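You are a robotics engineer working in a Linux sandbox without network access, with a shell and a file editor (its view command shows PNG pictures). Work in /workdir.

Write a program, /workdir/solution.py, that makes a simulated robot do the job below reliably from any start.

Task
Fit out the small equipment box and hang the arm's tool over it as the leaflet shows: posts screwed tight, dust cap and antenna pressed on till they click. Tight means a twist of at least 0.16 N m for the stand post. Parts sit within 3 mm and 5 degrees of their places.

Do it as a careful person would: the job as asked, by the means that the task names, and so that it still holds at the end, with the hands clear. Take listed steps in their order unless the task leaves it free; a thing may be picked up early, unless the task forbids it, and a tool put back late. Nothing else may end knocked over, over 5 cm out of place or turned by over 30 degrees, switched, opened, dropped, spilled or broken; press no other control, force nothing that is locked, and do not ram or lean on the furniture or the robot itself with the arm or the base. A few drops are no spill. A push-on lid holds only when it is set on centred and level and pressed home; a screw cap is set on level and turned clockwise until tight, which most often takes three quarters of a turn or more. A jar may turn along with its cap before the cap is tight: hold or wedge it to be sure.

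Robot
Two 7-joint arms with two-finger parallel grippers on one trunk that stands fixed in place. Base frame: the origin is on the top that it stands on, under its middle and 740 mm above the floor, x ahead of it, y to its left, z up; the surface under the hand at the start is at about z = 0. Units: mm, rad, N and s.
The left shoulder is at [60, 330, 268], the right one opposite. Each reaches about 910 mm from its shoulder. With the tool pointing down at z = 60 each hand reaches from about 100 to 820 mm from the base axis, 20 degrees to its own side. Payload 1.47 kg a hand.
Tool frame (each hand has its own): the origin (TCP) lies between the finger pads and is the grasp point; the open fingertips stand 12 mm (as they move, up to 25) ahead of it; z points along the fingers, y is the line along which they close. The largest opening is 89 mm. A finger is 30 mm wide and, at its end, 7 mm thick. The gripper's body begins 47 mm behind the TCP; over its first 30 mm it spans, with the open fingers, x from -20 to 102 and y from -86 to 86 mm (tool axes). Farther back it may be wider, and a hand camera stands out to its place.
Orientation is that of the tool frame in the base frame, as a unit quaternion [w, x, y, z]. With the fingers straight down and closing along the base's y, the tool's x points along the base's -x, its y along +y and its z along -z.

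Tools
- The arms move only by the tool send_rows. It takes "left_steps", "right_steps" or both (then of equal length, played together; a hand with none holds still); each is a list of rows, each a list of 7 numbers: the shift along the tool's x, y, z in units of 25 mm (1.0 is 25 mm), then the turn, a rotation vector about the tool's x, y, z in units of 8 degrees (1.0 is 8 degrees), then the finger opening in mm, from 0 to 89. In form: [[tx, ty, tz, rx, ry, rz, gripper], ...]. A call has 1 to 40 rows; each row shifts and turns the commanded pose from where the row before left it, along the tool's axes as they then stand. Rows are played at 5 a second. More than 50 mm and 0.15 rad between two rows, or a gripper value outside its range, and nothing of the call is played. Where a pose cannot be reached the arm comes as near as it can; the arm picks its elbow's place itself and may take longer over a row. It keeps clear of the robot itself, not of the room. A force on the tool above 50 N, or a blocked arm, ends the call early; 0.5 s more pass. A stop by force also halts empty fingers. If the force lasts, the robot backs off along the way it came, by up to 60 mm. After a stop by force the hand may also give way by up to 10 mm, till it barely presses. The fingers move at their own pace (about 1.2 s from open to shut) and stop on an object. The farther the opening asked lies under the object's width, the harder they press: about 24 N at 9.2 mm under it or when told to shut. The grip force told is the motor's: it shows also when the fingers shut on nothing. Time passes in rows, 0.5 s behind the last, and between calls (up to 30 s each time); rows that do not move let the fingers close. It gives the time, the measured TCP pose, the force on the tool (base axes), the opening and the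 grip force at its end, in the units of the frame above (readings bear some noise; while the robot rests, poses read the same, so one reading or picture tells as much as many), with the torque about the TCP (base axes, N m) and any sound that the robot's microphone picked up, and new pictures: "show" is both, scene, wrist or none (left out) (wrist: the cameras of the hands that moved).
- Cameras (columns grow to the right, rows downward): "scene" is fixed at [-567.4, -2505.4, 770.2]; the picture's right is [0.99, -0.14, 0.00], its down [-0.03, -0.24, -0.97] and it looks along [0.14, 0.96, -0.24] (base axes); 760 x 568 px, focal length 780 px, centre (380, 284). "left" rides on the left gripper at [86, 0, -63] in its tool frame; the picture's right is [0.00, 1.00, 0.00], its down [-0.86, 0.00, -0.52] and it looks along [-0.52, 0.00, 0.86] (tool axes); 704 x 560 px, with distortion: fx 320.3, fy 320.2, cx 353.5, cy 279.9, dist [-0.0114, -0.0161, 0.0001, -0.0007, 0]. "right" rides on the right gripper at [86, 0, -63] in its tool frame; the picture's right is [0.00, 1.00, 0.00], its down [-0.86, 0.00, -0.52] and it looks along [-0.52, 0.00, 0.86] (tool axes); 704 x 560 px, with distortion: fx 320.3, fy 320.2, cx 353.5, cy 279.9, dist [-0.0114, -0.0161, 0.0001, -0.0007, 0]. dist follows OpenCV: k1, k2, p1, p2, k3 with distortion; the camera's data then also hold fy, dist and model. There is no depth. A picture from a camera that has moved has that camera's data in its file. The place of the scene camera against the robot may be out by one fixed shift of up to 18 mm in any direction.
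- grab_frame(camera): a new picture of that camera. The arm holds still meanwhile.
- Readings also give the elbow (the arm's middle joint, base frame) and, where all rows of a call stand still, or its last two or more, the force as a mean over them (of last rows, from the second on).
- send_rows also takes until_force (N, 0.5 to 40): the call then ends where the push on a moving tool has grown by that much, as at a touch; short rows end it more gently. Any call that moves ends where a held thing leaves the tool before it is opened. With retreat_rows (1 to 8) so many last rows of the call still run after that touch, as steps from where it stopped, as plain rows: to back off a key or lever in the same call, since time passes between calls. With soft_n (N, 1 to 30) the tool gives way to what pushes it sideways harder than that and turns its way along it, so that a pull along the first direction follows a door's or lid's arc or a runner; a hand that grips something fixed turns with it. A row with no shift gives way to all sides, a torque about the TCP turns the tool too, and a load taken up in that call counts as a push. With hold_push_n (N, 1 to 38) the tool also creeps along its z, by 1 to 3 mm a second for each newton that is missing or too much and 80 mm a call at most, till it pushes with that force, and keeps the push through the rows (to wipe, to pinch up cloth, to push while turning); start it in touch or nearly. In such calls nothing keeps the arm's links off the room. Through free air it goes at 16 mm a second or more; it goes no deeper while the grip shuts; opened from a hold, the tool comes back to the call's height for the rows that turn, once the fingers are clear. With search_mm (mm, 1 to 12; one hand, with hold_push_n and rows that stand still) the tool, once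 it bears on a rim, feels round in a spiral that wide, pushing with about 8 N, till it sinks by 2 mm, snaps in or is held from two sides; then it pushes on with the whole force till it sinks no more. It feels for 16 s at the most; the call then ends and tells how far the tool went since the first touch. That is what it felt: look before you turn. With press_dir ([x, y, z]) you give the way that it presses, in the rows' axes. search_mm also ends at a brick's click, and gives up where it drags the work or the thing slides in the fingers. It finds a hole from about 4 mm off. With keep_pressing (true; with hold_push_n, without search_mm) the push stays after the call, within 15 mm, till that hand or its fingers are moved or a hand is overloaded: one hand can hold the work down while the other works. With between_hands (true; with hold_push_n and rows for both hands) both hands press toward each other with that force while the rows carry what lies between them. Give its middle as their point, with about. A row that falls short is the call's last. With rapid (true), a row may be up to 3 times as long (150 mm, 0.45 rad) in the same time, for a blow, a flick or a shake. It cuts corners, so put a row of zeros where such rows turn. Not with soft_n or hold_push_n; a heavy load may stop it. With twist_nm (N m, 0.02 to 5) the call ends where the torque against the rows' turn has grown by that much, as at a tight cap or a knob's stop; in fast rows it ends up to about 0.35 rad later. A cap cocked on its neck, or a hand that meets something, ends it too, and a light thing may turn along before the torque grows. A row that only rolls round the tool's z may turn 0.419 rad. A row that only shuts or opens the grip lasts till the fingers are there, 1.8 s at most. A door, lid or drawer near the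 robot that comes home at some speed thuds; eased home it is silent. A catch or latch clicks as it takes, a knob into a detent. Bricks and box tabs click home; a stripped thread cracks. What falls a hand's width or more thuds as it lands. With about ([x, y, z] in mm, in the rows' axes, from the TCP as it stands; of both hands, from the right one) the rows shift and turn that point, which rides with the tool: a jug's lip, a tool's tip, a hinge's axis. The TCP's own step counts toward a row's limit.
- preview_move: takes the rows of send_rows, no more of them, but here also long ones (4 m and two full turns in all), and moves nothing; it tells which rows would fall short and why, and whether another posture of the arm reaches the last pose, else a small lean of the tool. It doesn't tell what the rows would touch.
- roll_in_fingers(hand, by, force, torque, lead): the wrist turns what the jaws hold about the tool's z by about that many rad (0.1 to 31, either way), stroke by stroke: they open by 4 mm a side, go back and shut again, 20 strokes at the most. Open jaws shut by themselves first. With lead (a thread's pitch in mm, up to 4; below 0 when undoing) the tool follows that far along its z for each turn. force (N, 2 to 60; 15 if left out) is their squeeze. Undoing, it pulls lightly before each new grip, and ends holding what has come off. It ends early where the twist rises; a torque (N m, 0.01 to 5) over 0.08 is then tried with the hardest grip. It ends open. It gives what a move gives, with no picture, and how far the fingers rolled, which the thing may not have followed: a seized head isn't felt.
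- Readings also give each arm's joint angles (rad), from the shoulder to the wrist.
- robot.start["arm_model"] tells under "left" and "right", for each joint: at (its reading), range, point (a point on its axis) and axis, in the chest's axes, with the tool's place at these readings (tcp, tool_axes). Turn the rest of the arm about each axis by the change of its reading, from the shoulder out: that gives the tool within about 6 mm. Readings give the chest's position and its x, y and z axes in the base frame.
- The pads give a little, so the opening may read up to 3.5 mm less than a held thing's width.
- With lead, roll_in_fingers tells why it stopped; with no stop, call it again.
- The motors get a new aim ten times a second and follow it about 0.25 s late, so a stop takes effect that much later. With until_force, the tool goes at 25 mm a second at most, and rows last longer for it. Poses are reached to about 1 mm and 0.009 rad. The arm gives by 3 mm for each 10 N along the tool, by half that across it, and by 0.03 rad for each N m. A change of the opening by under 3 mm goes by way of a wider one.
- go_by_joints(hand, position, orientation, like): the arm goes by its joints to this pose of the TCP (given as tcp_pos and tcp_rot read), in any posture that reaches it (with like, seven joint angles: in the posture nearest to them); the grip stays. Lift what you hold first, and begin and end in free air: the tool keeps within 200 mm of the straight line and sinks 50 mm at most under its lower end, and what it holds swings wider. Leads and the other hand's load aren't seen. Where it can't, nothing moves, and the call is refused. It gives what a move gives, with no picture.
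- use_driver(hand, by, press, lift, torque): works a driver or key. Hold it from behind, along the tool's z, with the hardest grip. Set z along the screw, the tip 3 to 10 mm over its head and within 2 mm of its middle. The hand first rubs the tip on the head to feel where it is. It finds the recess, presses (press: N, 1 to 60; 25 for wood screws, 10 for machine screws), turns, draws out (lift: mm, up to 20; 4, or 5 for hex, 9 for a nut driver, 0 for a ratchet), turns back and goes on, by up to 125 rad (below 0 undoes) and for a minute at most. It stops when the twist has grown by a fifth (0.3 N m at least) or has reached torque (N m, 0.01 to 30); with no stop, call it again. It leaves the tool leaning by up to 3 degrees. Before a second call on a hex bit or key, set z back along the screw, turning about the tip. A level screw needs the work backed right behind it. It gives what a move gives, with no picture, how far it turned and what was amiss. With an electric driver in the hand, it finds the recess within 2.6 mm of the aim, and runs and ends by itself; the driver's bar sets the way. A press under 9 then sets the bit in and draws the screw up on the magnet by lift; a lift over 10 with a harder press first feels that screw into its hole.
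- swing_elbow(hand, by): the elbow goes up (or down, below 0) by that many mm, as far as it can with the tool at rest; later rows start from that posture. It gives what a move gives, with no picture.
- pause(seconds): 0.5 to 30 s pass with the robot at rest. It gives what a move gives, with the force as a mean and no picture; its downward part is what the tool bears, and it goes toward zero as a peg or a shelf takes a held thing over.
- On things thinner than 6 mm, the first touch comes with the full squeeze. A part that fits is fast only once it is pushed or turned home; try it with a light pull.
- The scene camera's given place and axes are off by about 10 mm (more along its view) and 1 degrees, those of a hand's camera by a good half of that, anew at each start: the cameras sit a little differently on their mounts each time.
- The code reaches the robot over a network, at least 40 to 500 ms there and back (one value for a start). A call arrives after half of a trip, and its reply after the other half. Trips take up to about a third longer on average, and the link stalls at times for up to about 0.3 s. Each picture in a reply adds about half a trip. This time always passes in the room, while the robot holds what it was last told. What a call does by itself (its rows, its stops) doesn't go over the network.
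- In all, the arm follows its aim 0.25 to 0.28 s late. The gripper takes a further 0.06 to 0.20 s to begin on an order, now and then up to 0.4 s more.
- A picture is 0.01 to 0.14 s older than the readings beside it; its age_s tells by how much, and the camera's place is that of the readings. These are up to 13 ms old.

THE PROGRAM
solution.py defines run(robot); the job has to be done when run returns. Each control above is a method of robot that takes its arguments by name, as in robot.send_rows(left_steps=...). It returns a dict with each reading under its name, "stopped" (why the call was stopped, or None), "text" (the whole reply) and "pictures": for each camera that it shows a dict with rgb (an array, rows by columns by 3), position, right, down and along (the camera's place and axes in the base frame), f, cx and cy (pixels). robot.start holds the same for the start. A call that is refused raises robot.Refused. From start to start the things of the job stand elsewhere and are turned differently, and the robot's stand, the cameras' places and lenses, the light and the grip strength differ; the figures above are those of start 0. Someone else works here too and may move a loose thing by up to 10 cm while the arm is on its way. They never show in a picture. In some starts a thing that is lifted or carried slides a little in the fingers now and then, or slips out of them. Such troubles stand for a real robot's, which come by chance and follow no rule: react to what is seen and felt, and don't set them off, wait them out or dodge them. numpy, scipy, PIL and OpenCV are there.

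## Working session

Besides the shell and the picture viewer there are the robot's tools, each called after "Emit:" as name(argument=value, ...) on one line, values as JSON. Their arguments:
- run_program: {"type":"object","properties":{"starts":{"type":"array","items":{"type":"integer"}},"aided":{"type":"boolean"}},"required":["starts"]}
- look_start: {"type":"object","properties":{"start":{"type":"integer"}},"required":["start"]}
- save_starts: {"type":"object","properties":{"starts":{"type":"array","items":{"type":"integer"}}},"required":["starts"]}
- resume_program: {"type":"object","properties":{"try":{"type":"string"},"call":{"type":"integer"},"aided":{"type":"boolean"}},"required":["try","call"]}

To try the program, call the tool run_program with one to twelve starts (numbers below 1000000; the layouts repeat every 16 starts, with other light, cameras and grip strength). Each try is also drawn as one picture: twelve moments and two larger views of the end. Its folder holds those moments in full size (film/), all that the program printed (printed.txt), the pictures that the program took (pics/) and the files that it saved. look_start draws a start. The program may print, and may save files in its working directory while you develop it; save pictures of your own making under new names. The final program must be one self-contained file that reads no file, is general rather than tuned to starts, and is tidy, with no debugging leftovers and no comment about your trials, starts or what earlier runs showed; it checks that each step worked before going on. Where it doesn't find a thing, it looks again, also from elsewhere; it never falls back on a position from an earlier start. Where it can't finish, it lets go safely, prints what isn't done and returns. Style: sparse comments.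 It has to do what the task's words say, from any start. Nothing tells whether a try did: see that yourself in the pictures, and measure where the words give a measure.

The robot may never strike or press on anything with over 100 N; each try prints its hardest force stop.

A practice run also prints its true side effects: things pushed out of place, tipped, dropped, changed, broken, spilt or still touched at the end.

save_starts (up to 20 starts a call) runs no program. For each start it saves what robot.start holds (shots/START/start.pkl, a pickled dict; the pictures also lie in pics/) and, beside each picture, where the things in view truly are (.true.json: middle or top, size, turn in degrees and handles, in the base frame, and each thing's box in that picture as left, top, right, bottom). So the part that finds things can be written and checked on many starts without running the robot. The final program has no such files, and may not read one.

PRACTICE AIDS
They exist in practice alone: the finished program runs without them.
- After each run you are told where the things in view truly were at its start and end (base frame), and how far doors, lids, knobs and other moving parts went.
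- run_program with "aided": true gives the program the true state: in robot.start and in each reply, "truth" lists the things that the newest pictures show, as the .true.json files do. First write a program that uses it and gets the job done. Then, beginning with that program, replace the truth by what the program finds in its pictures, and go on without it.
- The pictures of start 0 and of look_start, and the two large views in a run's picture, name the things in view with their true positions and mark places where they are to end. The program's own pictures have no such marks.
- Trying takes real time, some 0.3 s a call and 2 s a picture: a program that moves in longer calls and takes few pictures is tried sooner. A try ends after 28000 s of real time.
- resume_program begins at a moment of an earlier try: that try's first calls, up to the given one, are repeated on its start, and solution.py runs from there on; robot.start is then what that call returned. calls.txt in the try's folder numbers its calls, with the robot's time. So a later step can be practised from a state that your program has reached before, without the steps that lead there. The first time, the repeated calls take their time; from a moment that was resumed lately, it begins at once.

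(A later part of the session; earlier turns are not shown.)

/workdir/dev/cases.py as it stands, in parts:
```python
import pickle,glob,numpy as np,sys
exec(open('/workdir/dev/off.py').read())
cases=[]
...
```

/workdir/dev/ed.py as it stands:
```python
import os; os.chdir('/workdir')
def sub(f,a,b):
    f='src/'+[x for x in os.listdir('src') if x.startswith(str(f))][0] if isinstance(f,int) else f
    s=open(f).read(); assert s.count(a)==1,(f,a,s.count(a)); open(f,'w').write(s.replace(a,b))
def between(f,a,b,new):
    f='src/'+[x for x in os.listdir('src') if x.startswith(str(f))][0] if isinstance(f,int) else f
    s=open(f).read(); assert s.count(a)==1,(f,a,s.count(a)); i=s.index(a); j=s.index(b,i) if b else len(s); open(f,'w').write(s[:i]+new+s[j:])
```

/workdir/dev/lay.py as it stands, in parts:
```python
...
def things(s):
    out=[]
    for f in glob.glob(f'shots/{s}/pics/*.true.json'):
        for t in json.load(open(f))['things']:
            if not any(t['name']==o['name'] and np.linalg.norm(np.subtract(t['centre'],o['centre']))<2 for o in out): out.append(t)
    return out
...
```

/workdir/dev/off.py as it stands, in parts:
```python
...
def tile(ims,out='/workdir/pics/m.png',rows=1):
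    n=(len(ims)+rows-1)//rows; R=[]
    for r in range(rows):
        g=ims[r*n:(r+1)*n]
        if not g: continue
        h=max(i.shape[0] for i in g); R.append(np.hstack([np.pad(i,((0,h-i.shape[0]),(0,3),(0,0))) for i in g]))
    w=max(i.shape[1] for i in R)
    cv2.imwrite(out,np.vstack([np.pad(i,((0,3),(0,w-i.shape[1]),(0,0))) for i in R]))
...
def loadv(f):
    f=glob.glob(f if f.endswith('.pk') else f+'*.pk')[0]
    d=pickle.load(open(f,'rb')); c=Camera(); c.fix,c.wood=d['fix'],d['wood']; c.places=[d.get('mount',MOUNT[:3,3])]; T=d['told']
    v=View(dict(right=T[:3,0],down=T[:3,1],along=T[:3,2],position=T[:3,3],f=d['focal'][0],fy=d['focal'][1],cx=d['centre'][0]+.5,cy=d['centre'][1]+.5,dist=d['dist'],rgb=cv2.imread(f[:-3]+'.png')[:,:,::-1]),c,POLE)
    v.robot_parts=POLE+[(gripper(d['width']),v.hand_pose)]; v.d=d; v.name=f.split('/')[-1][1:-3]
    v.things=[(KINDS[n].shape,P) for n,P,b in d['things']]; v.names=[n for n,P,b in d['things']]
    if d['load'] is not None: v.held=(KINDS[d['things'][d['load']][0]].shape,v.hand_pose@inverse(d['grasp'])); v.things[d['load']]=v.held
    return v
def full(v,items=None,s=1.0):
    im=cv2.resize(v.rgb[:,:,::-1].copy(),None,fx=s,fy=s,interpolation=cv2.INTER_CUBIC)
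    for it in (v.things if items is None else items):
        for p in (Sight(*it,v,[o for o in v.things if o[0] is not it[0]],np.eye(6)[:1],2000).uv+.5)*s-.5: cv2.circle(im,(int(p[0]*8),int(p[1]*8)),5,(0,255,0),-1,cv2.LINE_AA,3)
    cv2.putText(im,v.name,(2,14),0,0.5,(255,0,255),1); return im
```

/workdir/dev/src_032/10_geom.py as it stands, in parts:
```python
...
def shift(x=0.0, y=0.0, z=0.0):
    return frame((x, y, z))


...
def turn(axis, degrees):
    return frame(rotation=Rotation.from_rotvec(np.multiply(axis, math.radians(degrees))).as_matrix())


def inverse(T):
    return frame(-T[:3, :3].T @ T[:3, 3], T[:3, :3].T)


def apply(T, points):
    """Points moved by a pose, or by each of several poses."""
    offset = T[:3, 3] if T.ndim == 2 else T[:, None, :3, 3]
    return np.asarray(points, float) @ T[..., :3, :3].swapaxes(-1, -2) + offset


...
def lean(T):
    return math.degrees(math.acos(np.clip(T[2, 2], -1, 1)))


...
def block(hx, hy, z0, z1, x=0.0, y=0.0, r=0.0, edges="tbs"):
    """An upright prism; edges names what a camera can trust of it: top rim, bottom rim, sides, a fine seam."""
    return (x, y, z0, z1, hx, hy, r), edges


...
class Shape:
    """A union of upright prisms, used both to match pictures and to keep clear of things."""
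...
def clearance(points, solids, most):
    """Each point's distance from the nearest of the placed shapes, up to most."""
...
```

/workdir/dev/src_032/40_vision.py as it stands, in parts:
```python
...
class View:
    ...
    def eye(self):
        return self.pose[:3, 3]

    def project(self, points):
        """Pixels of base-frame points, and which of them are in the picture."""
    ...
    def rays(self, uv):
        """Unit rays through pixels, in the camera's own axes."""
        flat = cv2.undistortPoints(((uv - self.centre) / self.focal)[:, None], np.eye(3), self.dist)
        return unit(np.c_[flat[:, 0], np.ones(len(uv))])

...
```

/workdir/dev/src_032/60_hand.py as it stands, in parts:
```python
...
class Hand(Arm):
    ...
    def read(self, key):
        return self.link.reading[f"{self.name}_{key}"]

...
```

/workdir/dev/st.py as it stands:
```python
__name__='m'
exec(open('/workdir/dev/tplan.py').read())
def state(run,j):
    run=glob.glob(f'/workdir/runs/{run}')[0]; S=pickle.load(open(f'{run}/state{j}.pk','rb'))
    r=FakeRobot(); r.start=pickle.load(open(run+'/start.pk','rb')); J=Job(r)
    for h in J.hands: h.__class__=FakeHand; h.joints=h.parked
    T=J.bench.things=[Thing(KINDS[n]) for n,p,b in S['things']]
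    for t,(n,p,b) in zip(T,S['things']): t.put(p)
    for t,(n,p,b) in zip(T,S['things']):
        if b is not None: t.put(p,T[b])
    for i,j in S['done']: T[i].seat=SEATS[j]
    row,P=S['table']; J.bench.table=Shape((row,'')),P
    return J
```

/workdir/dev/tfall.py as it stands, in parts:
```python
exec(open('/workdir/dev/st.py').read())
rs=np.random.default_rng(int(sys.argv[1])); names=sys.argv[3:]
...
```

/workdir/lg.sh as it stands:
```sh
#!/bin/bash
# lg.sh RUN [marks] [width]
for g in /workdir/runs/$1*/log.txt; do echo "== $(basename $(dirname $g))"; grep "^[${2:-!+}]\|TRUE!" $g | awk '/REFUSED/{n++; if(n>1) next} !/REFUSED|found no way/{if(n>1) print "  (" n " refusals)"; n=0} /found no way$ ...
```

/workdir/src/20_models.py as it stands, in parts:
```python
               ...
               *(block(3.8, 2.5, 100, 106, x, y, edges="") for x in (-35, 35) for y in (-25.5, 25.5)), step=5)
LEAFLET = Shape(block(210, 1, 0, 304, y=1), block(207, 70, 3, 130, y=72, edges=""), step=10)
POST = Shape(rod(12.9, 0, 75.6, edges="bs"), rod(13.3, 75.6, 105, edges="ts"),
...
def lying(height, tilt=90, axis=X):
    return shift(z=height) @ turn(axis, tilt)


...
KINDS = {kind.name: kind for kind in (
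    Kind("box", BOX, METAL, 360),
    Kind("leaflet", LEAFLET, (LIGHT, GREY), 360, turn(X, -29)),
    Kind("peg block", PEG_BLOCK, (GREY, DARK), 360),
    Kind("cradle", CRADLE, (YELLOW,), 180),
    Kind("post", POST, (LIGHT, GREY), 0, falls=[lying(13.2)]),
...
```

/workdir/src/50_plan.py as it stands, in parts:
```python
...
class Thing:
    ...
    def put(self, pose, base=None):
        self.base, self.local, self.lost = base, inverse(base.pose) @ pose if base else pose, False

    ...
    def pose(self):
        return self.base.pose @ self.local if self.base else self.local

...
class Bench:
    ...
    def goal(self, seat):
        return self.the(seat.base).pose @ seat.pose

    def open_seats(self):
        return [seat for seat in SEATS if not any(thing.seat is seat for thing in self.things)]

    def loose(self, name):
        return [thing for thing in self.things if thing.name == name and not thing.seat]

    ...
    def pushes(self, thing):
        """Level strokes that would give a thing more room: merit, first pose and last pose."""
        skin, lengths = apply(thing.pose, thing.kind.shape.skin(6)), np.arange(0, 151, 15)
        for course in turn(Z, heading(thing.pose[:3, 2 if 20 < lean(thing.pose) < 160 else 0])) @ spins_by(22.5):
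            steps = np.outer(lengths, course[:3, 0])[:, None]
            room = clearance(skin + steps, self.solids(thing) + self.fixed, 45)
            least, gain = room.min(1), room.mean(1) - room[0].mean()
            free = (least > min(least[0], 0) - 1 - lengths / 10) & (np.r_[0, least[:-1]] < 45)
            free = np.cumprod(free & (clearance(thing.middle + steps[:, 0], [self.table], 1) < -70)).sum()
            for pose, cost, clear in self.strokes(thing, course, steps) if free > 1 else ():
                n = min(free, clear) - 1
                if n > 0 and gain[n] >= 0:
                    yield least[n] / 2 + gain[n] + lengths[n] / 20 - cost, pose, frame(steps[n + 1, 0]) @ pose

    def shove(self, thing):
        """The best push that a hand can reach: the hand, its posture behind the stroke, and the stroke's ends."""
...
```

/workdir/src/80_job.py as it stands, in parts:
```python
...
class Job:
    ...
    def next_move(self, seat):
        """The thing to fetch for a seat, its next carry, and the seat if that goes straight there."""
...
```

Emit:
run_program(starts=[80,81,82,83,84,86,87,88,89,91,93,94], aided=true)

```text
start 80: the program ran to its end; ended at 949 s after 457 calls; force stops 0; side effects: none; picture: runs/033_start80/film.png
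truly, at the start (base frame, mm): small round nest middle [206.0, 51.0, 27.0], turned -157.0 degrees; small oblong nest middle [196.0, -168.0, 27.0], turned -98.0 degrees; red lock pin middle [260.0, -417.0, 8.0], turned 78.0 degrees; red lock pin middle [193.0, -300.0, 8.0], turned 92.0 degrees; tool bridge middle [364.0, 141.0, 6.0], turned -9.0 degrees; yellow dust cap middle [552.0, 174.0, 10.0], turned 166.0 degrees; stub antenna middle [403.0, -354.0, 77.0], turned -98.0 degrees; stand post middle [458.0, -322.0, 88.0], turned -98.0 degrees; stand post middle [447.0, -401.0, 88.0], turned -98.0 degrees; small equipment box middle [360.0, -90.0, 50.0], turned -90.0 degrees; transit cradle middle [340.0, 270.0, 53.0], turned -90.0 degrees; tool stand leaflet middle [621.0, -88.0, 133.0], turned -87.0 degrees; peg block middle [403.0, -354.0, 19.0], turned -98.0 degrees
truly, at the end (base frame, mm): small round nest middle [310.0, 9.0, 97.0], turned -143.0 degrees; small oblong nest middle [310.0, -178.0, 97.0], turned -90.0 degrees; red lock pin middle [396.0, -45.0, 195.0], turned -5.0 degrees; red lock pin middle [396.0, -136.0, 195.0], turned -167.0 degrees; tool bridge middle [396.0, -90.0, 181.0], turned -90.0 degrees; gripper tool middle [396.0, -91.0, 158.0], turned -89.0 degrees; yellow dust cap middle [302.0, -82.0, 98.0], turned 31.0 degrees; stub antenna middle [430.0, -223.0, 127.0], turned -113.0 degrees; stand post middle [396.0, -175.0, 132.0], turned -64.0 degrees; stand post middle [396.0, -5.0, 132.0], turned -29.0 degrees; peg block middle [403.0, -354.0, 19.0], turned -98.0 degrees; transit cradle middle [340.0, 270.0, 53.0], turned -90.0 degrees
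The box is fitted out and the tool hangs over it.

start 81: the program ran to its end; ended at 1050 s after 512 calls; force stops 0; side effects: none; picture: runs/033_start81/film.png
truly, at the start (base frame, mm): small oblong nest middle [363.0, -519.0, 27.0], turned 55.0 degrees; red lock pin middle [195.0, -249.0, 8.0], turned 88.0 degrees; red lock pin middle [494.0, -355.0, 8.0], turned 18.0 degrees; tool bridge middle [345.0, 152.0, 6.0], turned -2.0 degrees; gripper tool middle [73.0, 141.0, 65.0], turned -110.0 degrees; yellow dust cap middle [203.0, 232.0, 10.0], turned -68.0 degrees; stub antenna middle [290.0, -369.0, 77.0], turned -101.0 degrees; stand post middle [347.0, -339.0, 88.0], turned -101.0 degrees; stand post middle [332.0, -418.0, 88.0], turned -101.0 degrees; peg block middle [290.0, -369.0, 19.0], turned -101.0 degrees; small equipment box middle [360.0, -90.0, 50.0], turned -90.0 degrees; tool stand leaflet middle [609.0, -52.0, 133.0], turned -97.0 degrees; transit cradle middle [340.0, 270.0, 53.0], turned -90.0 degrees
truly, at the end (base frame, mm): small round nest middle [310.0, 8.0, 97.0], turned 101.0 degrees; small oblong nest middle [310.0, -178.0, 97.0], turned -90.0 degrees; red lock pin middle [397.0, -46.0, 195.0], turned 117.0 degrees; red lock pin middle [397.0, -136.0, 195.0], turned -133.0 degrees; tool bridge middle [397.0, -91.0, 181.0], turned -90.0 degrees; gripper tool middle [397.0, -91.0, 158.0], turned -90.0 degrees; yellow dust cap middle [302.0, -82.0, 98.0], turned -7.0 degrees; stub antenna middle [430.0, -223.0, 127.0], turned -75.0 degrees; stand post middle [396.0, -175.0, 132.0], turned -83.0 degrees; stand post middle [396.0, -5.0, 132.0], turned -34.0 degrees; peg block middle [290.0, -369.0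, 19.0], turned -101.0 degrees; transit cradle middle [340.0, 270.0, 53.0], turned -90.0 degrees
The box is fitted out and the tool hangs over it.

start 82: the program ran to its end; ended at 997 s after 477 calls; force stops 0; side effects: none; picture: runs/033_start82/film.png
truly, at the start (base frame, mm): small round nest middle [506.0, 354.0, 27.0], turned -13.0 degrees; small oblong nest middle [209.0, 37.0, 27.0], turned -53.0 degrees; red lock pin middle [270.0, -239.0, 8.0], turned -159.0 degrees; red lock pin middle [385.0, -338.0, 8.0], turned -32.0 degrees; tool bridge middle [404.0, 268.0, 6.0], turned -4.0 degrees; gripper tool middle [95.0, 214.0, 65.0], turned -41.0 degrees; yellow dust cap middle [131.0, 100.0, 10.0], turned 44.0 degrees; stub antenna middle [431.0, -210.0, 77.0], turned -89.0 degrees; stand post middle [480.0, -169.0, 88.0], turned -89.0 degrees; stand post middle [481.0, -249.0, 88.0], turned -89.0 degrees; small equipment box middle [360.0, 60.0, 50.0], turned -90.0 degrees; transit cradle middle [340.0, 420.0, 53.0], turned -90.0 degrees; peg block middle [431.0, -210.0, 19.0], turned -89.0 degrees; tool stand leaflet middle [638.0, 44.0, 133.0], turned -90.0 degrees
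truly, at the end (base frame, mm): small round nest middle [310.0, 158.0, 97.0], turned -58.0 degrees; small oblong nest middle [310.0, -28.0, 97.0], turned 90.0 degrees; red lock pin middle [397.0, 105.0, 195.0], turned -28.0 degrees; red lock pin middle [397.0, 15.0, 195.0], turned -175.0 degrees; tool bridge middle [396.0, 59.0, 181.0], turned -90.0 degrees; gripper tool middle [397.0, 60.0, 158.0], turned 90.0 degrees; yellow dust cap middle [302.0, 68.0, 98.0], turned -54.0 degrees; stub antenna middle [430.0, -73.0, 127.0], turned 0.0 degrees; stand post middle [396.0, -25.0, 132.0], turned -49.0 degrees; stand post middle [396.0, 145.0, 132.0], turned -34.0 degrees
The box is fitted out and the tool hangs over it.

start 83: the program ran to its end; ended at 998 s after 439 calls; force stops 0; side effects: none; picture: runs/033_start83/film.png
truly, at the start (base frame, mm): small round nest middle [511.0, 203.0, 27.0], turned 33.0 degrees; small oblong nest middle [206.0, -189.0, 27.0], turned 145.0 degrees; red lock pin middle [472.0, -307.0, 8.0], turned -134.0 degrees; red lock pin middle [539.0, -367.0, 8.0], turned -138.0 degrees; tool bridge middle [332.0, 134.0, 6.0], turned -11.0 degrees; gripper tool middle [143.0, 188.0, 65.0], turned -103.0 degrees; stub antenna middle [301.0, -390.0, 77.0], turned -85.0 degrees; stand post middle [347.0, -345.0, 88.0], turned -85.0 degrees; stand post middle [355.0, -425.0, 88.0], turned -85.0 degrees; transit cradle middle [340.0, 270.0, 53.0], turned -90.0 degrees; small equipment box middle [360.0, -90.0, 50.0], turned -90.0 degrees; peg block middle [301.0, -390.0, 19.0], turned -85.0 degrees; tool stand leaflet middle [618.0, -85.0, 133.0], turned -87.0 degrees
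truly, at the end (base frame, mm): small round nest middle [310.0, 8.0, 97.0], turned 3.0 degrees; small oblong nest middle [310.0, -178.0, 97.0], turned 90.0 degrees; red lock pin middle [395.0, -45.0, 195.0], turned -8.0 degrees; red lock pin middle [397.0, -135.0, 195.0], turned -173.0 degrees; tool bridge middle [396.0, -91.0, 181.0], turned -90.0 degrees; gripper tool middle [396.0, -91.0, 158.0], turned -89.0 degrees; yellow dust cap middle [302.0, -82.0, 98.0], turned 37.0 degrees; stub antenna middle [430.0, -223.0, 127.0], turned 137.0 degrees; stand post middle [396.0, -175.0, 132.0], turned -15.0 degrees; stand post middle [396.0, -5.0, 132.0], turned 1.0 degrees; peg block middle [301.0, -390.0, 19.0], turned -85.0 degrees; transit cradle middle [340.0, 270.0, 53.0], turned -90.0 degrees
The box is fitted out and the tool hangs over it.

start 84: the program ran to its end; ended at 1202 s after 600 calls; force stops 0; side effects: none; picture: runs/033_start84/film.png
truly, at the start (base frame, mm): small round nest middle [210.0, 74.0, 27.0], turned 19.0 degrees; small oblong nest middle [168.0, -191.0, 27.0], turned 93.0 degrees; red lock pin middle [220.0, -121.0, 8.0], turned -107.0 degrees; red lock pin middle [87.0, 93.0, 8.0], turned -137.0 degrees; tool bridge middle [399.0, 345.0, 6.0], turned 1.0 degrees; yellow dust cap middle [169.0, 167.0, 10.0], turned 120.0 degrees; stub antenna middle [377.0, -214.0, 77.0], turned -113.0 degrees; stand post middle [438.0, -196.0, 88.0], turned -113.0 degrees; stand post middle [408.0, -270.0, 88.0], turned -113.0 degrees; small equipment box middle [360.0, 110.0, 50.0], turned -90.0 degrees; peg block middle [377.0, -214.0, 19.0], turned -113.0 degrees; tool stand leaflet middle [629.0, 92.0, 133.0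], turned -91.0 degrees; transit cradle middle [340.0, 470.0, 53.0], turned -90.0 degrees
truly, at the end (base frame, mm): small round nest middle [310.0, 208.0, 97.0], turned 64.0 degrees; small oblong nest middle [310.0, 22.0, 97.0], turned 89.0 degrees; red lock pin middle [396.0, 154.0, 195.0], turned 2.0 degrees; red lock pin middle [396.0, 64.0, 195.0], turned 176.0 degrees; tool bridge middle [396.0, 109.0, 181.0], turned -90.0 degrees; gripper tool middle [396.0, 109.0, 158.0], turned -90.0 degrees; yellow dust cap middle [302.0, 118.0, 98.0], turned -140.0 degrees; stub antenna middle [430.0, -23.0, 127.0], turned 17.0 degrees; stand post middle [396.0, 25.0, 132.0], turned -79.0 degrees; stand post middle [396.0, 195.0, 132.0], turned -55.0 degrees; transit cradle middle [340.0, 470.0, 53.0], turned -90.0 degrees
The box is fitted out and the tool hangs over it.

start 86: the program ran to its end; ended at 1248 s after 624 calls; force stops 0; side effects: none; picture: runs/033_start86/film.png
truly, at the start (base frame, mm): small round nest middle [7.0, 226.0, 27.0], turned 57.0 degrees; small oblong nest middle [30.0, -150.0, 27.0], turned 104.0 degrees; red lock pin middle [274.0, -321.0, 8.0], turned 49.0 degrees; tool bridge middle [312.0, 223.0, 6.0], turned -2.0 degrees; gripper tool middle [331.0, 363.0, 39.0], turned -38.0 degrees; yellow dust cap middle [68.0, 153.0, 10.0], turned -160.0 degrees; stub antenna middle [312.0, -258.0, 77.0], turned -110.0 degrees; stand post middle [373.0, -237.0, 88.0], turned -110.0 degrees; stand post middle [346.0, -312.0, 88.0], turned -110.0 degrees; tool stand leaflet middle [530.0, 2.0, 133.0], turned -90.0 degrees; small equipment box middle [260.0, 10.0, 50.0], turned -90.0 degrees; transit cradle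 middle [219.0, 372.0, 53.0], turned -125.0 degrees; peg block middle [312.0, -258.0, 19.0], turned -110.0 degrees
truly, at the end (base frame, mm): small round nest middle [210.0, 108.0, 97.0], turned 86.0 degrees; small oblong nest middle [210.0, -78.0, 97.0], turned 90.0 degrees; red lock pin middle [297.0, -35.0, 195.0], turned -56.0 degrees; red lock pin middle [296.0, 54.0, 195.0], turned -154.0 degrees; tool bridge middle [296.0, 10.0, 181.0], turned -90.0 degrees; gripper tool middle [296.0, 10.0, 158.0], turned 90.0 degrees; yellow dust cap middle [202.0, 18.0, 98.0], turned -176.0 degrees; stub antenna middle [330.0, -123.0, 127.0], turned -108.0 degrees; stand post middle [296.0, 95.0, 132.0], turned -55.0 degrees; stand post middle [296.0, -75.0, 132.0], turned 174.0 degrees; transit cradle middle [219.0, 372.0, 53.0], turned -125.0 degrees
The box is fitted out and the tool hangs over it.

start 87: the program ran to its end; ended at 908 s after 424 calls; force stops 0; side effects: none; picture: runs/033_start87/film.png
truly, at the start (base frame, mm): small round nest middle [202.0, 131.0, 27.0], turned -56.0 degrees; small oblong nest middle [204.0, -211.0, 27.0], turned 41.0 degrees; red lock pin middle [412.0, -369.0, 8.0], turned -138.0 degrees; tool bridge middle [391.0, 253.0, 6.0], turned 1.0 degrees; gripper tool middle [204.0, 426.0, 65.0], turned -106.0 degrees; yellow dust cap middle [102.0, 229.0, 10.0], turned 122.0 degrees; stub antenna middle [392.0, -246.0, 77.0], turned -96.0 degrees; stand post middle [446.0, -212.0, 88.0], turned -96.0 degrees; stand post middle [437.0, -291.0, 88.0], turned -96.0 degrees; small equipment box middle [360.0, 10.0, 50.0], turned -90.0 degrees; tool stand leaflet middle [604.0, -43.0, 133.0], turned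 -84.0 degrees; transit cradle middle [340.0, 370.0, 53.0], turned -90.0 degrees; peg block middle [392.0, -246.0, 19.0], turned -96.0 degrees
truly, at the end (base frame, mm): small round nest middle [310.0, 108.0, 97.0], turned -7.0 degrees; small oblong nest middle [310.0, -78.0, 97.0], turned 90.0 degrees; red lock pin middle [396.0, -34.0, 195.0], turned -180.0 degrees; red lock pin middle [396.0, 56.0, 195.0], turned -36.0 degrees; tool bridge middle [396.0, 11.0, 181.0], turned -90.0 degrees; gripper tool middle [396.0, 11.0, 158.0], turned 90.0 degrees; yellow dust cap middle [302.0, 18.0, 98.0], turned -177.0 degrees; stub antenna middle [430.0, -123.0, 127.0], turned -120.0 degrees; stand post middle [396.0, -75.0, 132.0], turned -85.0 degrees; stand post middle [396.0, 95.0, 132.0], turned -49.0 degrees; transit cradle middle [340.0, 370.0, 53.0], turned -90.0 degrees
The box is fitted out and the tool hangs over it.

start 88: the program ran to its end; ended at 1018 s after 487 calls; force stops 0; side effects: none; picture: runs/033_start88/film.png
truly, at the start (base frame, mm): small round nest middle [173.0, -138.0, 27.0], turned 132.0 degrees; small oblong nest middle [190.0, -371.0, 27.0], turned 60.0 degrees; red lock pin middle [35.0, -111.0, 8.0], turned -66.0 degrees; red lock pin middle [491.0, -209.0, 8.0], turned 121.0 degrees; tool bridge middle [348.0, 251.0, 6.0], turned -2.0 degrees; gripper tool middle [217.0, 420.0, 65.0], turned -101.0 degrees; yellow dust cap middle [132.0, 100.0, 10.0], turned -84.0 degrees; stub antenna middle [361.0, -235.0, 77.0], turned -80.0 degrees; stand post middle [404.0, -187.0, 88.0], turned -80.0 degrees; stand post middle [417.0, -266.0, 88.0], turned -80.0 degrees; peg block middle [361.0, -235.0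, 19.0], turned -80.0 degrees; tool stand leaflet middle [613.0, 105.0, 133.0], turned -95.0 degrees; transit cradle middle [340.0, 370.0, 53.0], turned -90.0 degrees; small equipment box middle [360.0, 10.0, 50.0], turned -90.0 degrees
truly, at the end (base frame, mm): small round nest middle [310.0, 108.0, 97.0], turned 72.0 degrees; small oblong nest middle [310.0, -78.0, 97.0], turned -90.0 degrees; red lock pin middle [-44.0, -63.0, 8.0], turned 139.0 degrees; red lock pin middle [397.0, -34.0, 195.0], turned 69.0 degrees; tool bridge middle [396.0, 10.0, 181.0], turned -90.0 degrees; gripper tool middle [396.0, 10.0, 158.0], turned 90.0 degrees; yellow dust cap middle [302.0, 18.0, 98.0], turned -56.0 degrees; stub antenna middle [430.0, -123.0, 127.0], turned -48.0 degrees; stand post middle [396.0, -75.0, 132.0], turned -65.0 degrees; stand post middle [396.0, 95.0, 132.0], turned -40.0 degrees; transit cradle middle [340.0, 370.0, 53.0], turned -90.0 degrees
Stopped: skipped some.
Not fitted: pin.

start 89: the program ran to its end; ended at 849 s after 398 calls; force stops 0; side effects: none; picture: runs/033_start89/film.png
truly, at the start (base frame, mm): small round nest middle [183.0, -73.0, 27.0], turned 9.0 degrees; small oblong nest middle [522.0, -452.0, 27.0], turned 30.0 degrees; red lock pin middle [209.0, -559.0, 8.0], turned 134.0 degrees; red lock pin middle [184.0, -230.0, 8.0], turned 70.0 degrees; tool bridge middle [400.0, 40.0, 6.0], turned -6.0 degrees; gripper tool middle [115.0, 98.0, 65.0], turned 110.0 degrees; yellow dust cap middle [200.0, 161.0, 10.0], turned 44.0 degrees; stub antenna middle [361.0, -489.0, 77.0], turned -65.0 degrees; stand post middle [389.0, -432.0, 88.0], turned -65.0 degrees; stand post middle [423.0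, -504.0, 88.0], turned -65.0 degrees; peg block middle [361.0, -489.0, 19.0], turned -65.0 degrees; small equipment box middle [360.0, -190.0, 50.0], turned -90.0 degrees; transit cradle middle [340.0, 170.0, 53.0], turned -90.0 degrees
truly, at the end (base frame, mm): small round nest middle [310.0, -92.0, 97.0], turned 9.0 degrees; small oblong nest middle [310.0, -279.0, 97.0], turned 90.0 degrees; red lock pin middle [397.0, -235.0, 195.0], turned -179.0 degrees; red lock pin middle [397.0, -145.0, 195.0], turned 4.0 degrees; tool bridge middle [396.0, -191.0, 181.0], turned -90.0 degrees; gripper tool middle [397.0, -190.0, 158.0], turned -90.0 degrees; yellow dust cap middle [302.0, -182.0, 98.0], turned 104.0 degrees; stub antenna middle [430.0, -323.0, 127.0], turned -45.0 degrees; stand post middle [396.0, -105.0, 132.0], turned -5.0 degrees; stand post middle [396.0, -275.0, 132.0], turned -19.0 degrees; peg block middle [361.0, -489.0, 19.0], turned -65.0 degrees
The box is fitted out and the tool hangs over it.

start 91: the program ran to its end; ended at 921 s after 434 calls; force stops 0; side effects: none; picture: runs/033_start91/film.png
truly, at the start (base frame, mm): small round nest middle [126.0, 18.0, 27.0], turned -109.0 degrees; small oblong nest middle [44.0, -197.0, 27.0], turned -107.0 degrees; red lock pin middle [139.0, -68.0, 8.0], turned 78.0 degrees; red lock pin middle [135.0, -116.0, 8.0], turned -69.0 degrees; tool bridge middle [397.0, 273.0, 6.0], turned 90.0 degrees; gripper tool middle [185.0, 329.0, 65.0], turned -90.0 degrees; yellow dust cap middle [124.0, 151.0, 10.0], turned -134.0 degrees; stub antenna middle [298.0, -287.0, 77.0], turned -87.0 degrees; stand post middle [346.0, -244.0, 88.0], turned -87.0 degrees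; stand post middle [350.0, -324.0, 88.0], turned -87.0 degrees; tool stand leaflet middle [547.0, -97.0, 133.0], turned -94.0 degrees; transit cradle middle [290.0, 320.0, 53.0], turned -90.0 degrees; small equipment box middle [310.0, -40.0, 50.0], turned -90.0 degrees; peg block middle [298.0, -287.0, 19.0], turned -87.0 degrees
truly, at the end (base frame, mm): small round nest middle [260.0, 58.0, 97.0], turned -94.0 degrees; small oblong nest middle [260.0, -128.0, 97.0], turned -90.0 degrees; red lock pin middle [344.0, -84.0, 195.0], turned 33.0 degrees; red lock pin middle [345.0, 6.0, 195.0], turned 141.0 degrees; tool bridge middle [345.0, -39.0, 181.0], turned -90.0 degrees; gripper tool middle [345.0, -40.0, 158.0], turned 90.0 degrees; yellow dust cap middle [252.0, -32.0, 98.0], turned 19.0 degrees; stub antenna middle [380.0, -173.0, 127.0], turned -75.0 degrees; stand post middle [346.0, 45.0, 132.0], turned -69.0 degrees; stand post middle [346.0, -125.0, 132.0], turned -34.0 degrees; transit cradle middle [290.0, 320.0, 53.0], turned -90.0 degrees
The box is fitted out and the tool hangs over it.

start 93: the program ran to its end; ended at 1368 s after 631 calls; force stops 0; side effects: none; picture: runs/033_start93/film.png
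truly, at the start (base frame, mm): small round nest middle [554.0, 251.0, 27.0], turned -52.0 degrees; small oblong nest middle [74.0, 80.0, 27.0], turned 97.0 degrees; red lock pin middle [292.0, 211.0, 8.0], turned -90.0 degrees; red lock pin middle [372.0, -139.0, 8.0], turned 37.0 degrees; tool bridge middle [266.0, 310.0, 6.0], turned -144.0 degrees; gripper tool middle [476.0, 445.0, 65.0], turned -134.0 degrees; yellow dust cap middle [531.0, 338.0, 10.0], turned -169.0 degrees; stub antenna middle [177.0, -50.0, 77.0], turned -146.0 degrees; stand post middle [238.0, -69.0, 88.0], turned -146.0 degrees; stand post middle [172.0, -114.0, 88.0], turned -146.0 degrees; small equipment box middle [403.0, 106.0, 50.0], turned -135.0 degrees; tool stand leaflet middle [608.0, -1.0, 133.0], turned -138.0 degrees; transit cradle middle [643.0, 375.0, 53.0], turned -135.0 degrees; peg block middle [177.0, -50.0, 19.0], turned -146.0 degrees
truly, at the end (base frame, mm): small round nest middle [437.0, 210.0, 97.0], turned 86.0 degrees; small oblong nest middle [306.0, 80.0, 97.0], turned -135.0 degrees; red lock pin middle [523.0, -187.0, 11.0], turned -17.0 degrees; tool bridge middle [428.0, 80.0, 181.0], turned -135.0 degrees; gripper tool middle [429.0, 79.0, 158.0], turned -135.0 degrees; yellow dust cap middle [368.0, 153.0, 98.0], turned 129.0 degrees; stub antenna middle [359.0, -37.0, 127.0], turned -135.0 degrees; stand post middle [368.0, 21.0, 132.0], turned -109.0 degrees; stand post middle [489.0, 141.0, 132.0], turned -115.0 degrees
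Stopped: skipped some.
Not fitted: pin.

start 94: the program ran to its end; ended at 1039 s after 488 calls; force stops 0; side effects: none; picture: runs/033_start94/film.png
truly, at the start (base frame, mm): small round nest middle [99.0, 213.0, 27.0], turned -161.0 degrees; small oblong nest middle [153.0, -48.0, 27.0], turned -97.0 degrees; red lock pin middle [444.0, -343.0, 8.0], turned 173.0 degrees; red lock pin middle [242.0, -150.0, 8.0], turned -174.0 degrees; tool bridge middle [359.0, 242.0, 6.0], turned 3.0 degrees; gripper tool middle [177.0, 89.0, 65.0], turned 64.0 degrees; yellow dust cap middle [237.0, 389.0, 10.0], turned 84.0 degrees; stub antenna middle [368.0, -243.0, 77.0], turned -98.0 degrees; stand post middle [424.0, -210.0, 88.0], turned -98.0 degrees; stand post middle [412.0, -289.0, 88.0], turned -98.0 degrees; small equipment box middle [360.0, 10.0, 50.0], turned -90.0 degrees; tool stand leaflet middle [584.0, 84.0, 133.0], turned -92.0 degrees; peg block middle [368.0, -243.0, 19.0], turned -98.0 degrees; transit cradle middle [340.0, 370.0, 53.0], turned -90.0 degrees
truly, at the end (base frame, mm): small round nest middle [311.0, 108.0, 97.0], turned -132.0 degrees; small oblong nest middle [310.0, -78.0, 97.0], turned 90.0 degrees; red lock pin middle [396.0, 55.0, 195.0], turned -115.0 degrees; red lock pin middle [397.0, -35.0, 195.0], turned 161.0 degrees; tool bridge middle [396.0, 10.0, 181.0], turned 90.0 degrees; gripper tool middle [397.0, 10.0, 158.0], turned 90.0 degrees; yellow dust cap middle [302.0, 18.0, 98.0], turned -35.0 degrees; stub antenna middle [430.0, -123.0, 127.0], turned -135.0 degrees; stand post middle [396.0, -75.0, 132.0], turned -85.0 degrees; stand post middle [396.0, 95.0, 132.0], turned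 -49.0 degrees; transit cradle middle [340.0, 370.0, 53.0], turned -90.0 degrees
The box is fitted out and the tool hangs over it.
```

```bash
cd /workdir; grep -h INJECT runs/033*/log.txt | awk '{print $3}' | sort | uniq -c | tr '\n' ' '; echo; grep -h "END" runs/033*/log.txt | awk '{printf "%s ", $6}'; echo; ./lg.sh 033_start88 '!+' 150 200 | tail -9; ./lg.sh 033_start93 '!+' 150 200 | tail -22
```

```text
      5 antenna       3 bridge       2 cap       3 oblong       9 pin       2 post       4 round       6 tool 
1710s 1697s 1772s 1564s 1992s 1946s 1510s 1621s 1360s 1480s 2110s 1683s 
! TROUBLE Trouble the pin slipped out of the fingers
! locate pin [0.07, 0.09, 0.08, 0.08, 0.31, -0.04, -0.14] LOST   13s
! locate pin [0.0, 0.57, 0.08, 0.08, 0.53, -0.06, -0.06] (-44.8 -62.1 8) y136 l90  true(1.1 -0.5 0) tilt90 11s
+ SHOVE pin None
! TROUBLE Hopeless the pin could not be fitted
! SKIP pin the pin could not be fitted
! TROUBLE Hopeless skipped some
+ OPEN ['pin']
+ END sim 1018s real 1621s cpu 179s calls 487 pics 119
+ carry bridge (263.9 308.3 0) y36 l0 right tilt 0 w56 cost 3.0+2.7+0.6   #349 cpu 116
+ carry tool (477 444.1 0) y46 l0 left tilt 0 w43 cost 0.0+0.1+0.2   #378 cpu 124
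+ carry pin (292.4 210.4 8) y-92 l90 left tilt 90 w16 cost 4.0+3.7+0.7   #402 cpu 127
+ carry pin (373 -139.9 8) y36 l90 left tilt 90 w16 cost 5.0+5.0+1.4   #431 cpu 134
+ INJECT pin at (383.7 -141.7 322.8)
! #450 send l t972 (384.2 -125.8 315.4) F(0.2 0.1 -0.4) w27.4  heard: thud
! TROUBLE Trouble the pin slipped out of the fingers
! locate pin [0.04, 0.17, 0.08, 0.08, 0.12, -0.1, -0.03] LOST   10s
! locate pin [0.0, 0.53, 0.08, 0.08, 0.52, -0.06, -0.06] (569 -173.1 8) y-110 l90  TRUE!(0.5 -0.7 3) tilt89 10s
+ SHOVE pin right (611.7 -178.4 28.8) y25 l160 by (-135.5 -64.4 0)
! locate pin [0.01, 0.05, 0.19, 0.08, 0.08, 0.19, -0.06, -0.06] LOST   9s
! locate pin [0.05, 0.24, 0.08, 0.08, 0.22, -0.06, -0.06] LOST   7s
! locate pin [0.03, 0.18, 0.1, 0.08] LOST   14s
! locate pin [0.02, 0.24, 0.08, 0.08, 0.27, -0.06, -0.06] LOST   12s
! locate pin [0.04, 0.13, 0.09, 0.08] LOST   17s
! locate pin [0.0, 0.13, 0.08, 0.08, 0.05, -0.06, -0.06] LOST   7s
! TROUBLE Hopeless the pin is nowhere to be seen
! GIVEUP pin [([461.0, 112.0, 195.0], 0), ([523.0, -187.0, 11.0], 90)]
! SKIP pin the pin is nowhere to be seen
! TROUBLE Hopeless skipped some
+ OPEN ['pin']
+ END sim 1368s real 2110s cpu 245s calls 631 pics 165
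```

```bash
cd /workdir && grep -n "SHOVE" -A9 runs/033_start93/log.txt | head -12 | cut -c1-150; cat > /tmp/a.py <<'E'
exec(open('/workdir/dev/off.py').read())
def best(run,p,n,lo):
    F=sorted(glob.glob(f'/workdir/runs/{run}/v*.pk'))[lo:]; out=[]
    for f in F:
        v=loadv(f); uv,ok=v.project(np.array(p,float))
        if ok and any('pin' in t['name'] and np.linalg.norm(np.subtract(t['centre'],p))<8 for t in v.d['truth']): out.append((np.linalg.norm(v.eye-p),f,v,uv))
    ims=[]
    for d,f,v,uv in sorted(out,key=first)[:n]:
        im=full(v); cv2.circle(im,(int(uv[0]),int(uv[1])),25,(255,0,255),1); ims.append(cv2.resize(im,None,fx=.7,fy=.7))
    return ims
tile(best('033_start93',(569,-173,11),2,90)+best('033_start93',(523,-187,11),3,90)+best('033_start88',(-44,-63,8),1,90),rows=2)
E
python3 /tmp/a.py
```

```text
512:+ SHOVE pin right (611.7 -178.4 28.8) y25 l160 by (-135.5 -64.4 0)
513-. #477 send r t1045 (571.8 -272.8 276.8) F(0.5 0.2 0.1) w0.2 
514-. #478 go_b r t1048 (623.8 -203.2 103.4) F(0.8 -0.9 0.2) w0.2 
515-. #479 send r t1051 (615.7 -185.3 52.8) F(0 -1.1 1) w0.2 
516-. #480 send r t1053 (612.4 -179 28) F(-0.3 -0.4 0.3) w0.2 
517-. #481 send r t1059 (474.8 -242.6 28.6) F(-0.1 0.1 0) w0.2 
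518-. #482 send r t1060 (478.1 -241.6 27.7) F(0.1 -0.8 0) w0.2 
519-. #483 send r t1064 (491 -266.6 103.5) F(-0.6 -0.3 -0.3) w0.2 
520-. #484 send r t1067 (490.3 -267.4 163.3) F(-0.3 0.1 0.4) w0.2 
521-. #485 go_b r t1069 (497.8 -245.5 276.2) F(-0.8 0.4 0.3) w0.2 
```

View /workdir/pics/m.png

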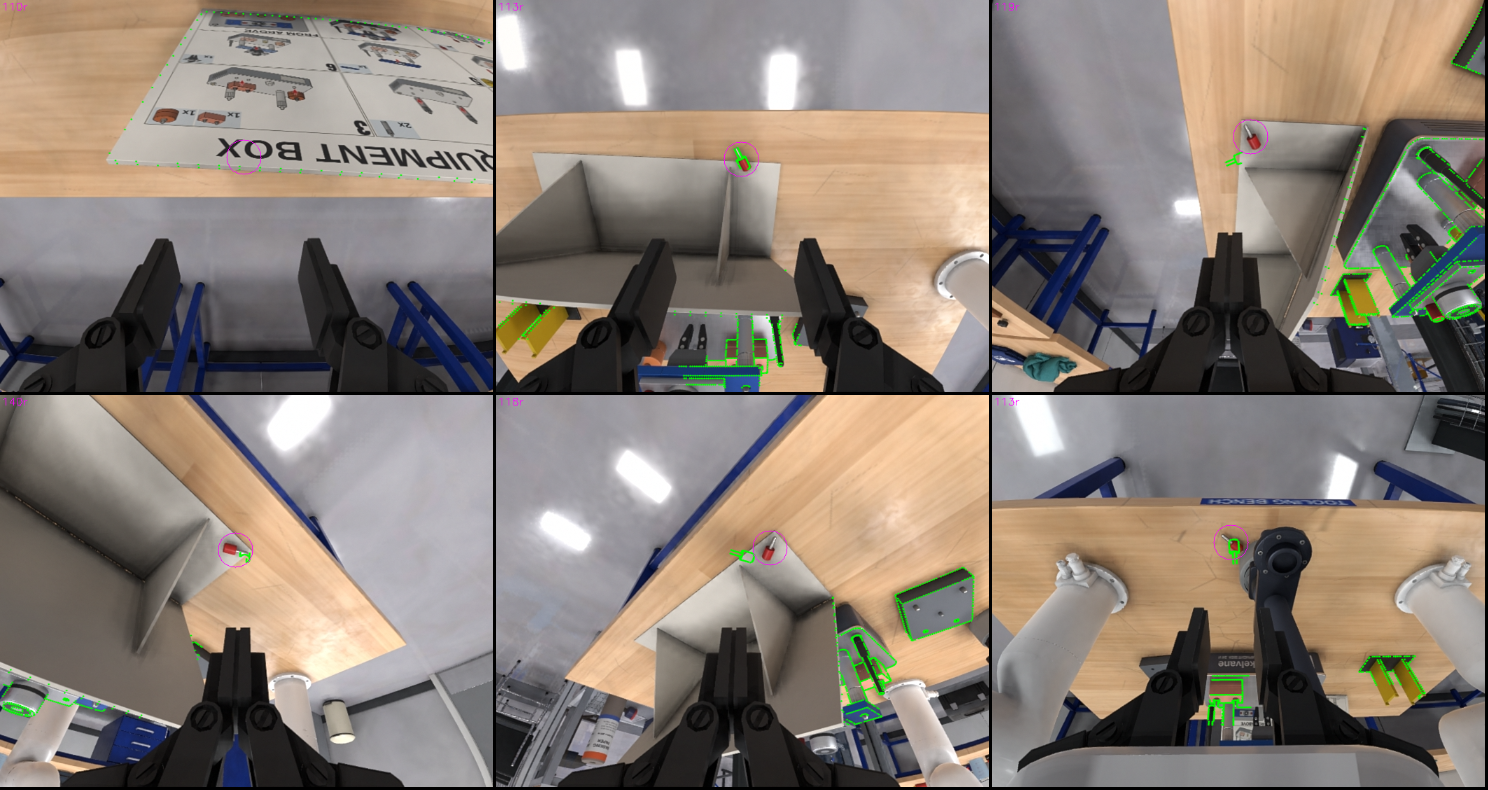

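```bash
cd /workdir && cat > /tmp/a.py <<'E'
exec(open('/workdir/dev/off.py').read())
def on(v,px,T,axis,val):
    r=v.rays(np.array([px],float)/.7)[0]; B=inverse(T); o=apply(B,v.eye); d=B[:3,:3]@v.pose[:3,:3]@r
    return apply(T,o+d*(val-o[axis])/d[axis])
v=loadv('/workdir/runs/033_start93/v113r'); L=v.things[v.names.index('leaflet')][1]
for n,px in dict(f1=(86,162),f2=(235,167),c1=(37,153),c2=(285,163)).items(): print(n,apply(inverse(L),on(v,px,np.eye(4),2,3)))
print('top',apply(inverse(L),on(v,(222,282),L,1,3)))
v=loadv('/workdir/runs/033_start93/v119r')
for n,px in dict(f=(1245-992,167),c=(1241-992,121)).items(): print(n,apply(inverse(L),on(v,px,np.eye(4),2,3)))
print('top',apply(inverse(L),on(v,(1307-992,276),L,1,3)))
E
python3 /tmp/a.py
```

```text
f1 [-124.44  153.85   88.71]
f2 [127.36 156.29  90.06]
c1 [-207.41  164.64   94.69]
c2 [210.88 165.79  95.33]
top [126.42   3.   228.56]
f [127.27 155.77  89.77]
c [208.18 165.71  95.29]
top [ 87.25   3.   208.44]
```

```bash
cd /workdir && export OMP_NUM_THREADS=1 OPENBLAS_NUM_THREADS=1; cat > /tmp/e.py <<'E'
exec(open('/workdir/dev/ed.py').read())
sub(20,'''LEAFLET = Shape(block(210, 1, 0, 304, y=1), block(207, 70, 3, 130, y=72, edges=""), step=10)''',
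'''LEAFLET = Shape(block(210, 1, 0, 304, y=1), block(128, 60, 3, 110, y=62, edges=""),
                *(block(3, 26, 60, top, x, y, edges="")
                  for x in (-126, 126) for y, top in ((28, 229), (80, 181), (132, 135))), step=10)''')
sub(50,'''            free = np.cumprod(free & (clearance(thing.middle + steps[:, 0], [self.table], 1) < -70)).sum()
''','''            edge = clearance(thing.middle + steps[:, 0], [self.table], 1)
            free = np.cumprod(free & (edge < max(-70, edge[0] + 3))).sum()
''')
E
python3 /tmp/e.py; cat > /tmp/a.py <<'E'
exec(open('/workdir/dev/st.py').read())
KINDS['junk pin']=KINDS['pin']
for run,P in (('033_start88',shift(-44.8,-62.1)@turn(Z,136)),('033_start93',shift(569,-173)@turn(Z,-110)),('033_start93',shift(523,-187)@turn(Z,-17))):
    J=state(run,9); b=J.bench; th=b.loose('pin')[0]; th.put(P@lying(8)); seat=b.open_seats()[-1]; t0=time.time()
    for o in b.loose('pin')[1:]: b.things.remove(o)
    _,p,s=J.next_move(seat); print(run,p and (p.cost,p.goal[:3,3]),round(time.time()-t0))
    p=J.bench.shove(th); print(p and (p[0].name,p[2][:3,3],lean(p[2]),(p[3]-p[2])[:3,3]),round(time.time()-t0))
E
(python3 /tmp/a.py > /tmp/o3 2>&1;  timeout 300 python3 dev/tfind.py 0 2 4 5 6 > /tmp/o1 2>&1) & timeout 400 python3 dev/tfind.py 1 3 7 8 10 11 12 13 14 15 033_start89 > /tmp/o2 2>&1; wait; cat /tmp/o3; cat /tmp/o1 /tmp/o2 | cut -c1-200|tail -16
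```

```text
033_start88 None 30
('right', array([-84.57, -58.78,  32.18]), 140.0, array([111.65, -43.98,   0.  ])) 36
033_start93 (np.float64(26.58074692938557), array([ 400. , -240.5,    8. ])) 2
('right', array([ 606.46, -203.12,   28.79]), 160.0, array([-98.67,  35.91,   0.  ])) 26
033_start93 (np.float64(16.015128938168374), array([ 400. , -240.5,    8. ])) 2
('right', array([ 545.65, -215.82,   28.79]), 159.99999999999997, array([-46.3 ,  38.16,   0.  ])) 41
0 box 66 lea 63 peg 69 cra 76 pos 61 pos 58 ant 70 bri 86 too 68 rou 76 obl 67 cap 85 pin 60 pin 59 36
2 box 67 lea 58 peg 72 cra 73 pos 59 pos 56 ant 72 bri 85 too 66 rou 75 obl 63 cap 83 pin 58 pin 57 34
4 box 66 lea 61 peg 71 cra 72 pos 62 pos 56 ant 69 bri 84 too 67 rou 73 obl 64 cap 82 pin 58 pin 57!!252/30 35
5 box 66 lea 59 peg 73 cra 74 pos 60 pos 59 ant 69 bri 83 too 72 rou 75 obl 66 cap 82 pin 60 pin 58 35
6 box 65 lea 56 peg 68 cra 67 pos 59 pos 57 ant 66 bri 85 too 50 rou 69 obl 61 cap 80 pin 56!!351/32 pin 58 55
1 box 66 lea 59 peg 70 cra 75 pos 56 pos 58 ant 72 bri 86 too 67 rou 73 obl 62 cap 82 pin 59 pin 57 35
3 box 68 lea 65 peg 72 cra 76 pos 59 pos 61 ant 71 bri 86 too 69 rou 74 obl 64 cap 81 pin 64 pin 58 35
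7 box 66 lea 57 peg 69 cra 76 pos 59 pos 54 ant 68 bri 87 too 71 rou 74 obl 64 cap 81 pin 59 pin 58 38
8 box 68 !!leaflet LOST 0.27 peg 70 cra 76 pos 60 pos 52 ant 69 bri 86 too 71 rou 73 obl 61 cap 83 pin 58 pin 58 34
10 box 67 lea 58 peg 74 cra 75 pos 59 pos 56 ant 70 bri 87 too 72 rou 74 obl 68 cap 85 pin 55 pin 62 35
11 box 66 lea 61 peg 71 cra 77 pos 57 pos 61 ant 70 bri 88 too 69 rou 73 obl 60 cap 84 pin 59 pin 56 39
12 box 67 lea 62 peg 72 cra 77 pos 58 pos 58 ant 69 bri 86 too 72 rou 71 obl 64 cap 86 pin 62!!180/94 pin 59 39
13 box 65 !!leaflet LOST 0.23 peg 70 cra 74 pos 60 pos 60 ant 69 bri 86 too 70 rou 69 obl 65 cap 84 pin 58 pin 57 37
14 box 68 !!leaflet LOST 0.30 peg 71 cra 77 pos 60 pos 55 ant 70 bri 87 too 71 rou 72 obl 67 cap 83 pin 62 pin 55 36
15 box 66 !!leaflet LOST 0.30 peg 70 cra 72 pos 59 pos 58 ant 67 bri 86 too 70 rou 74 obl 65 cap 82 pin 59 pin 56 33
```

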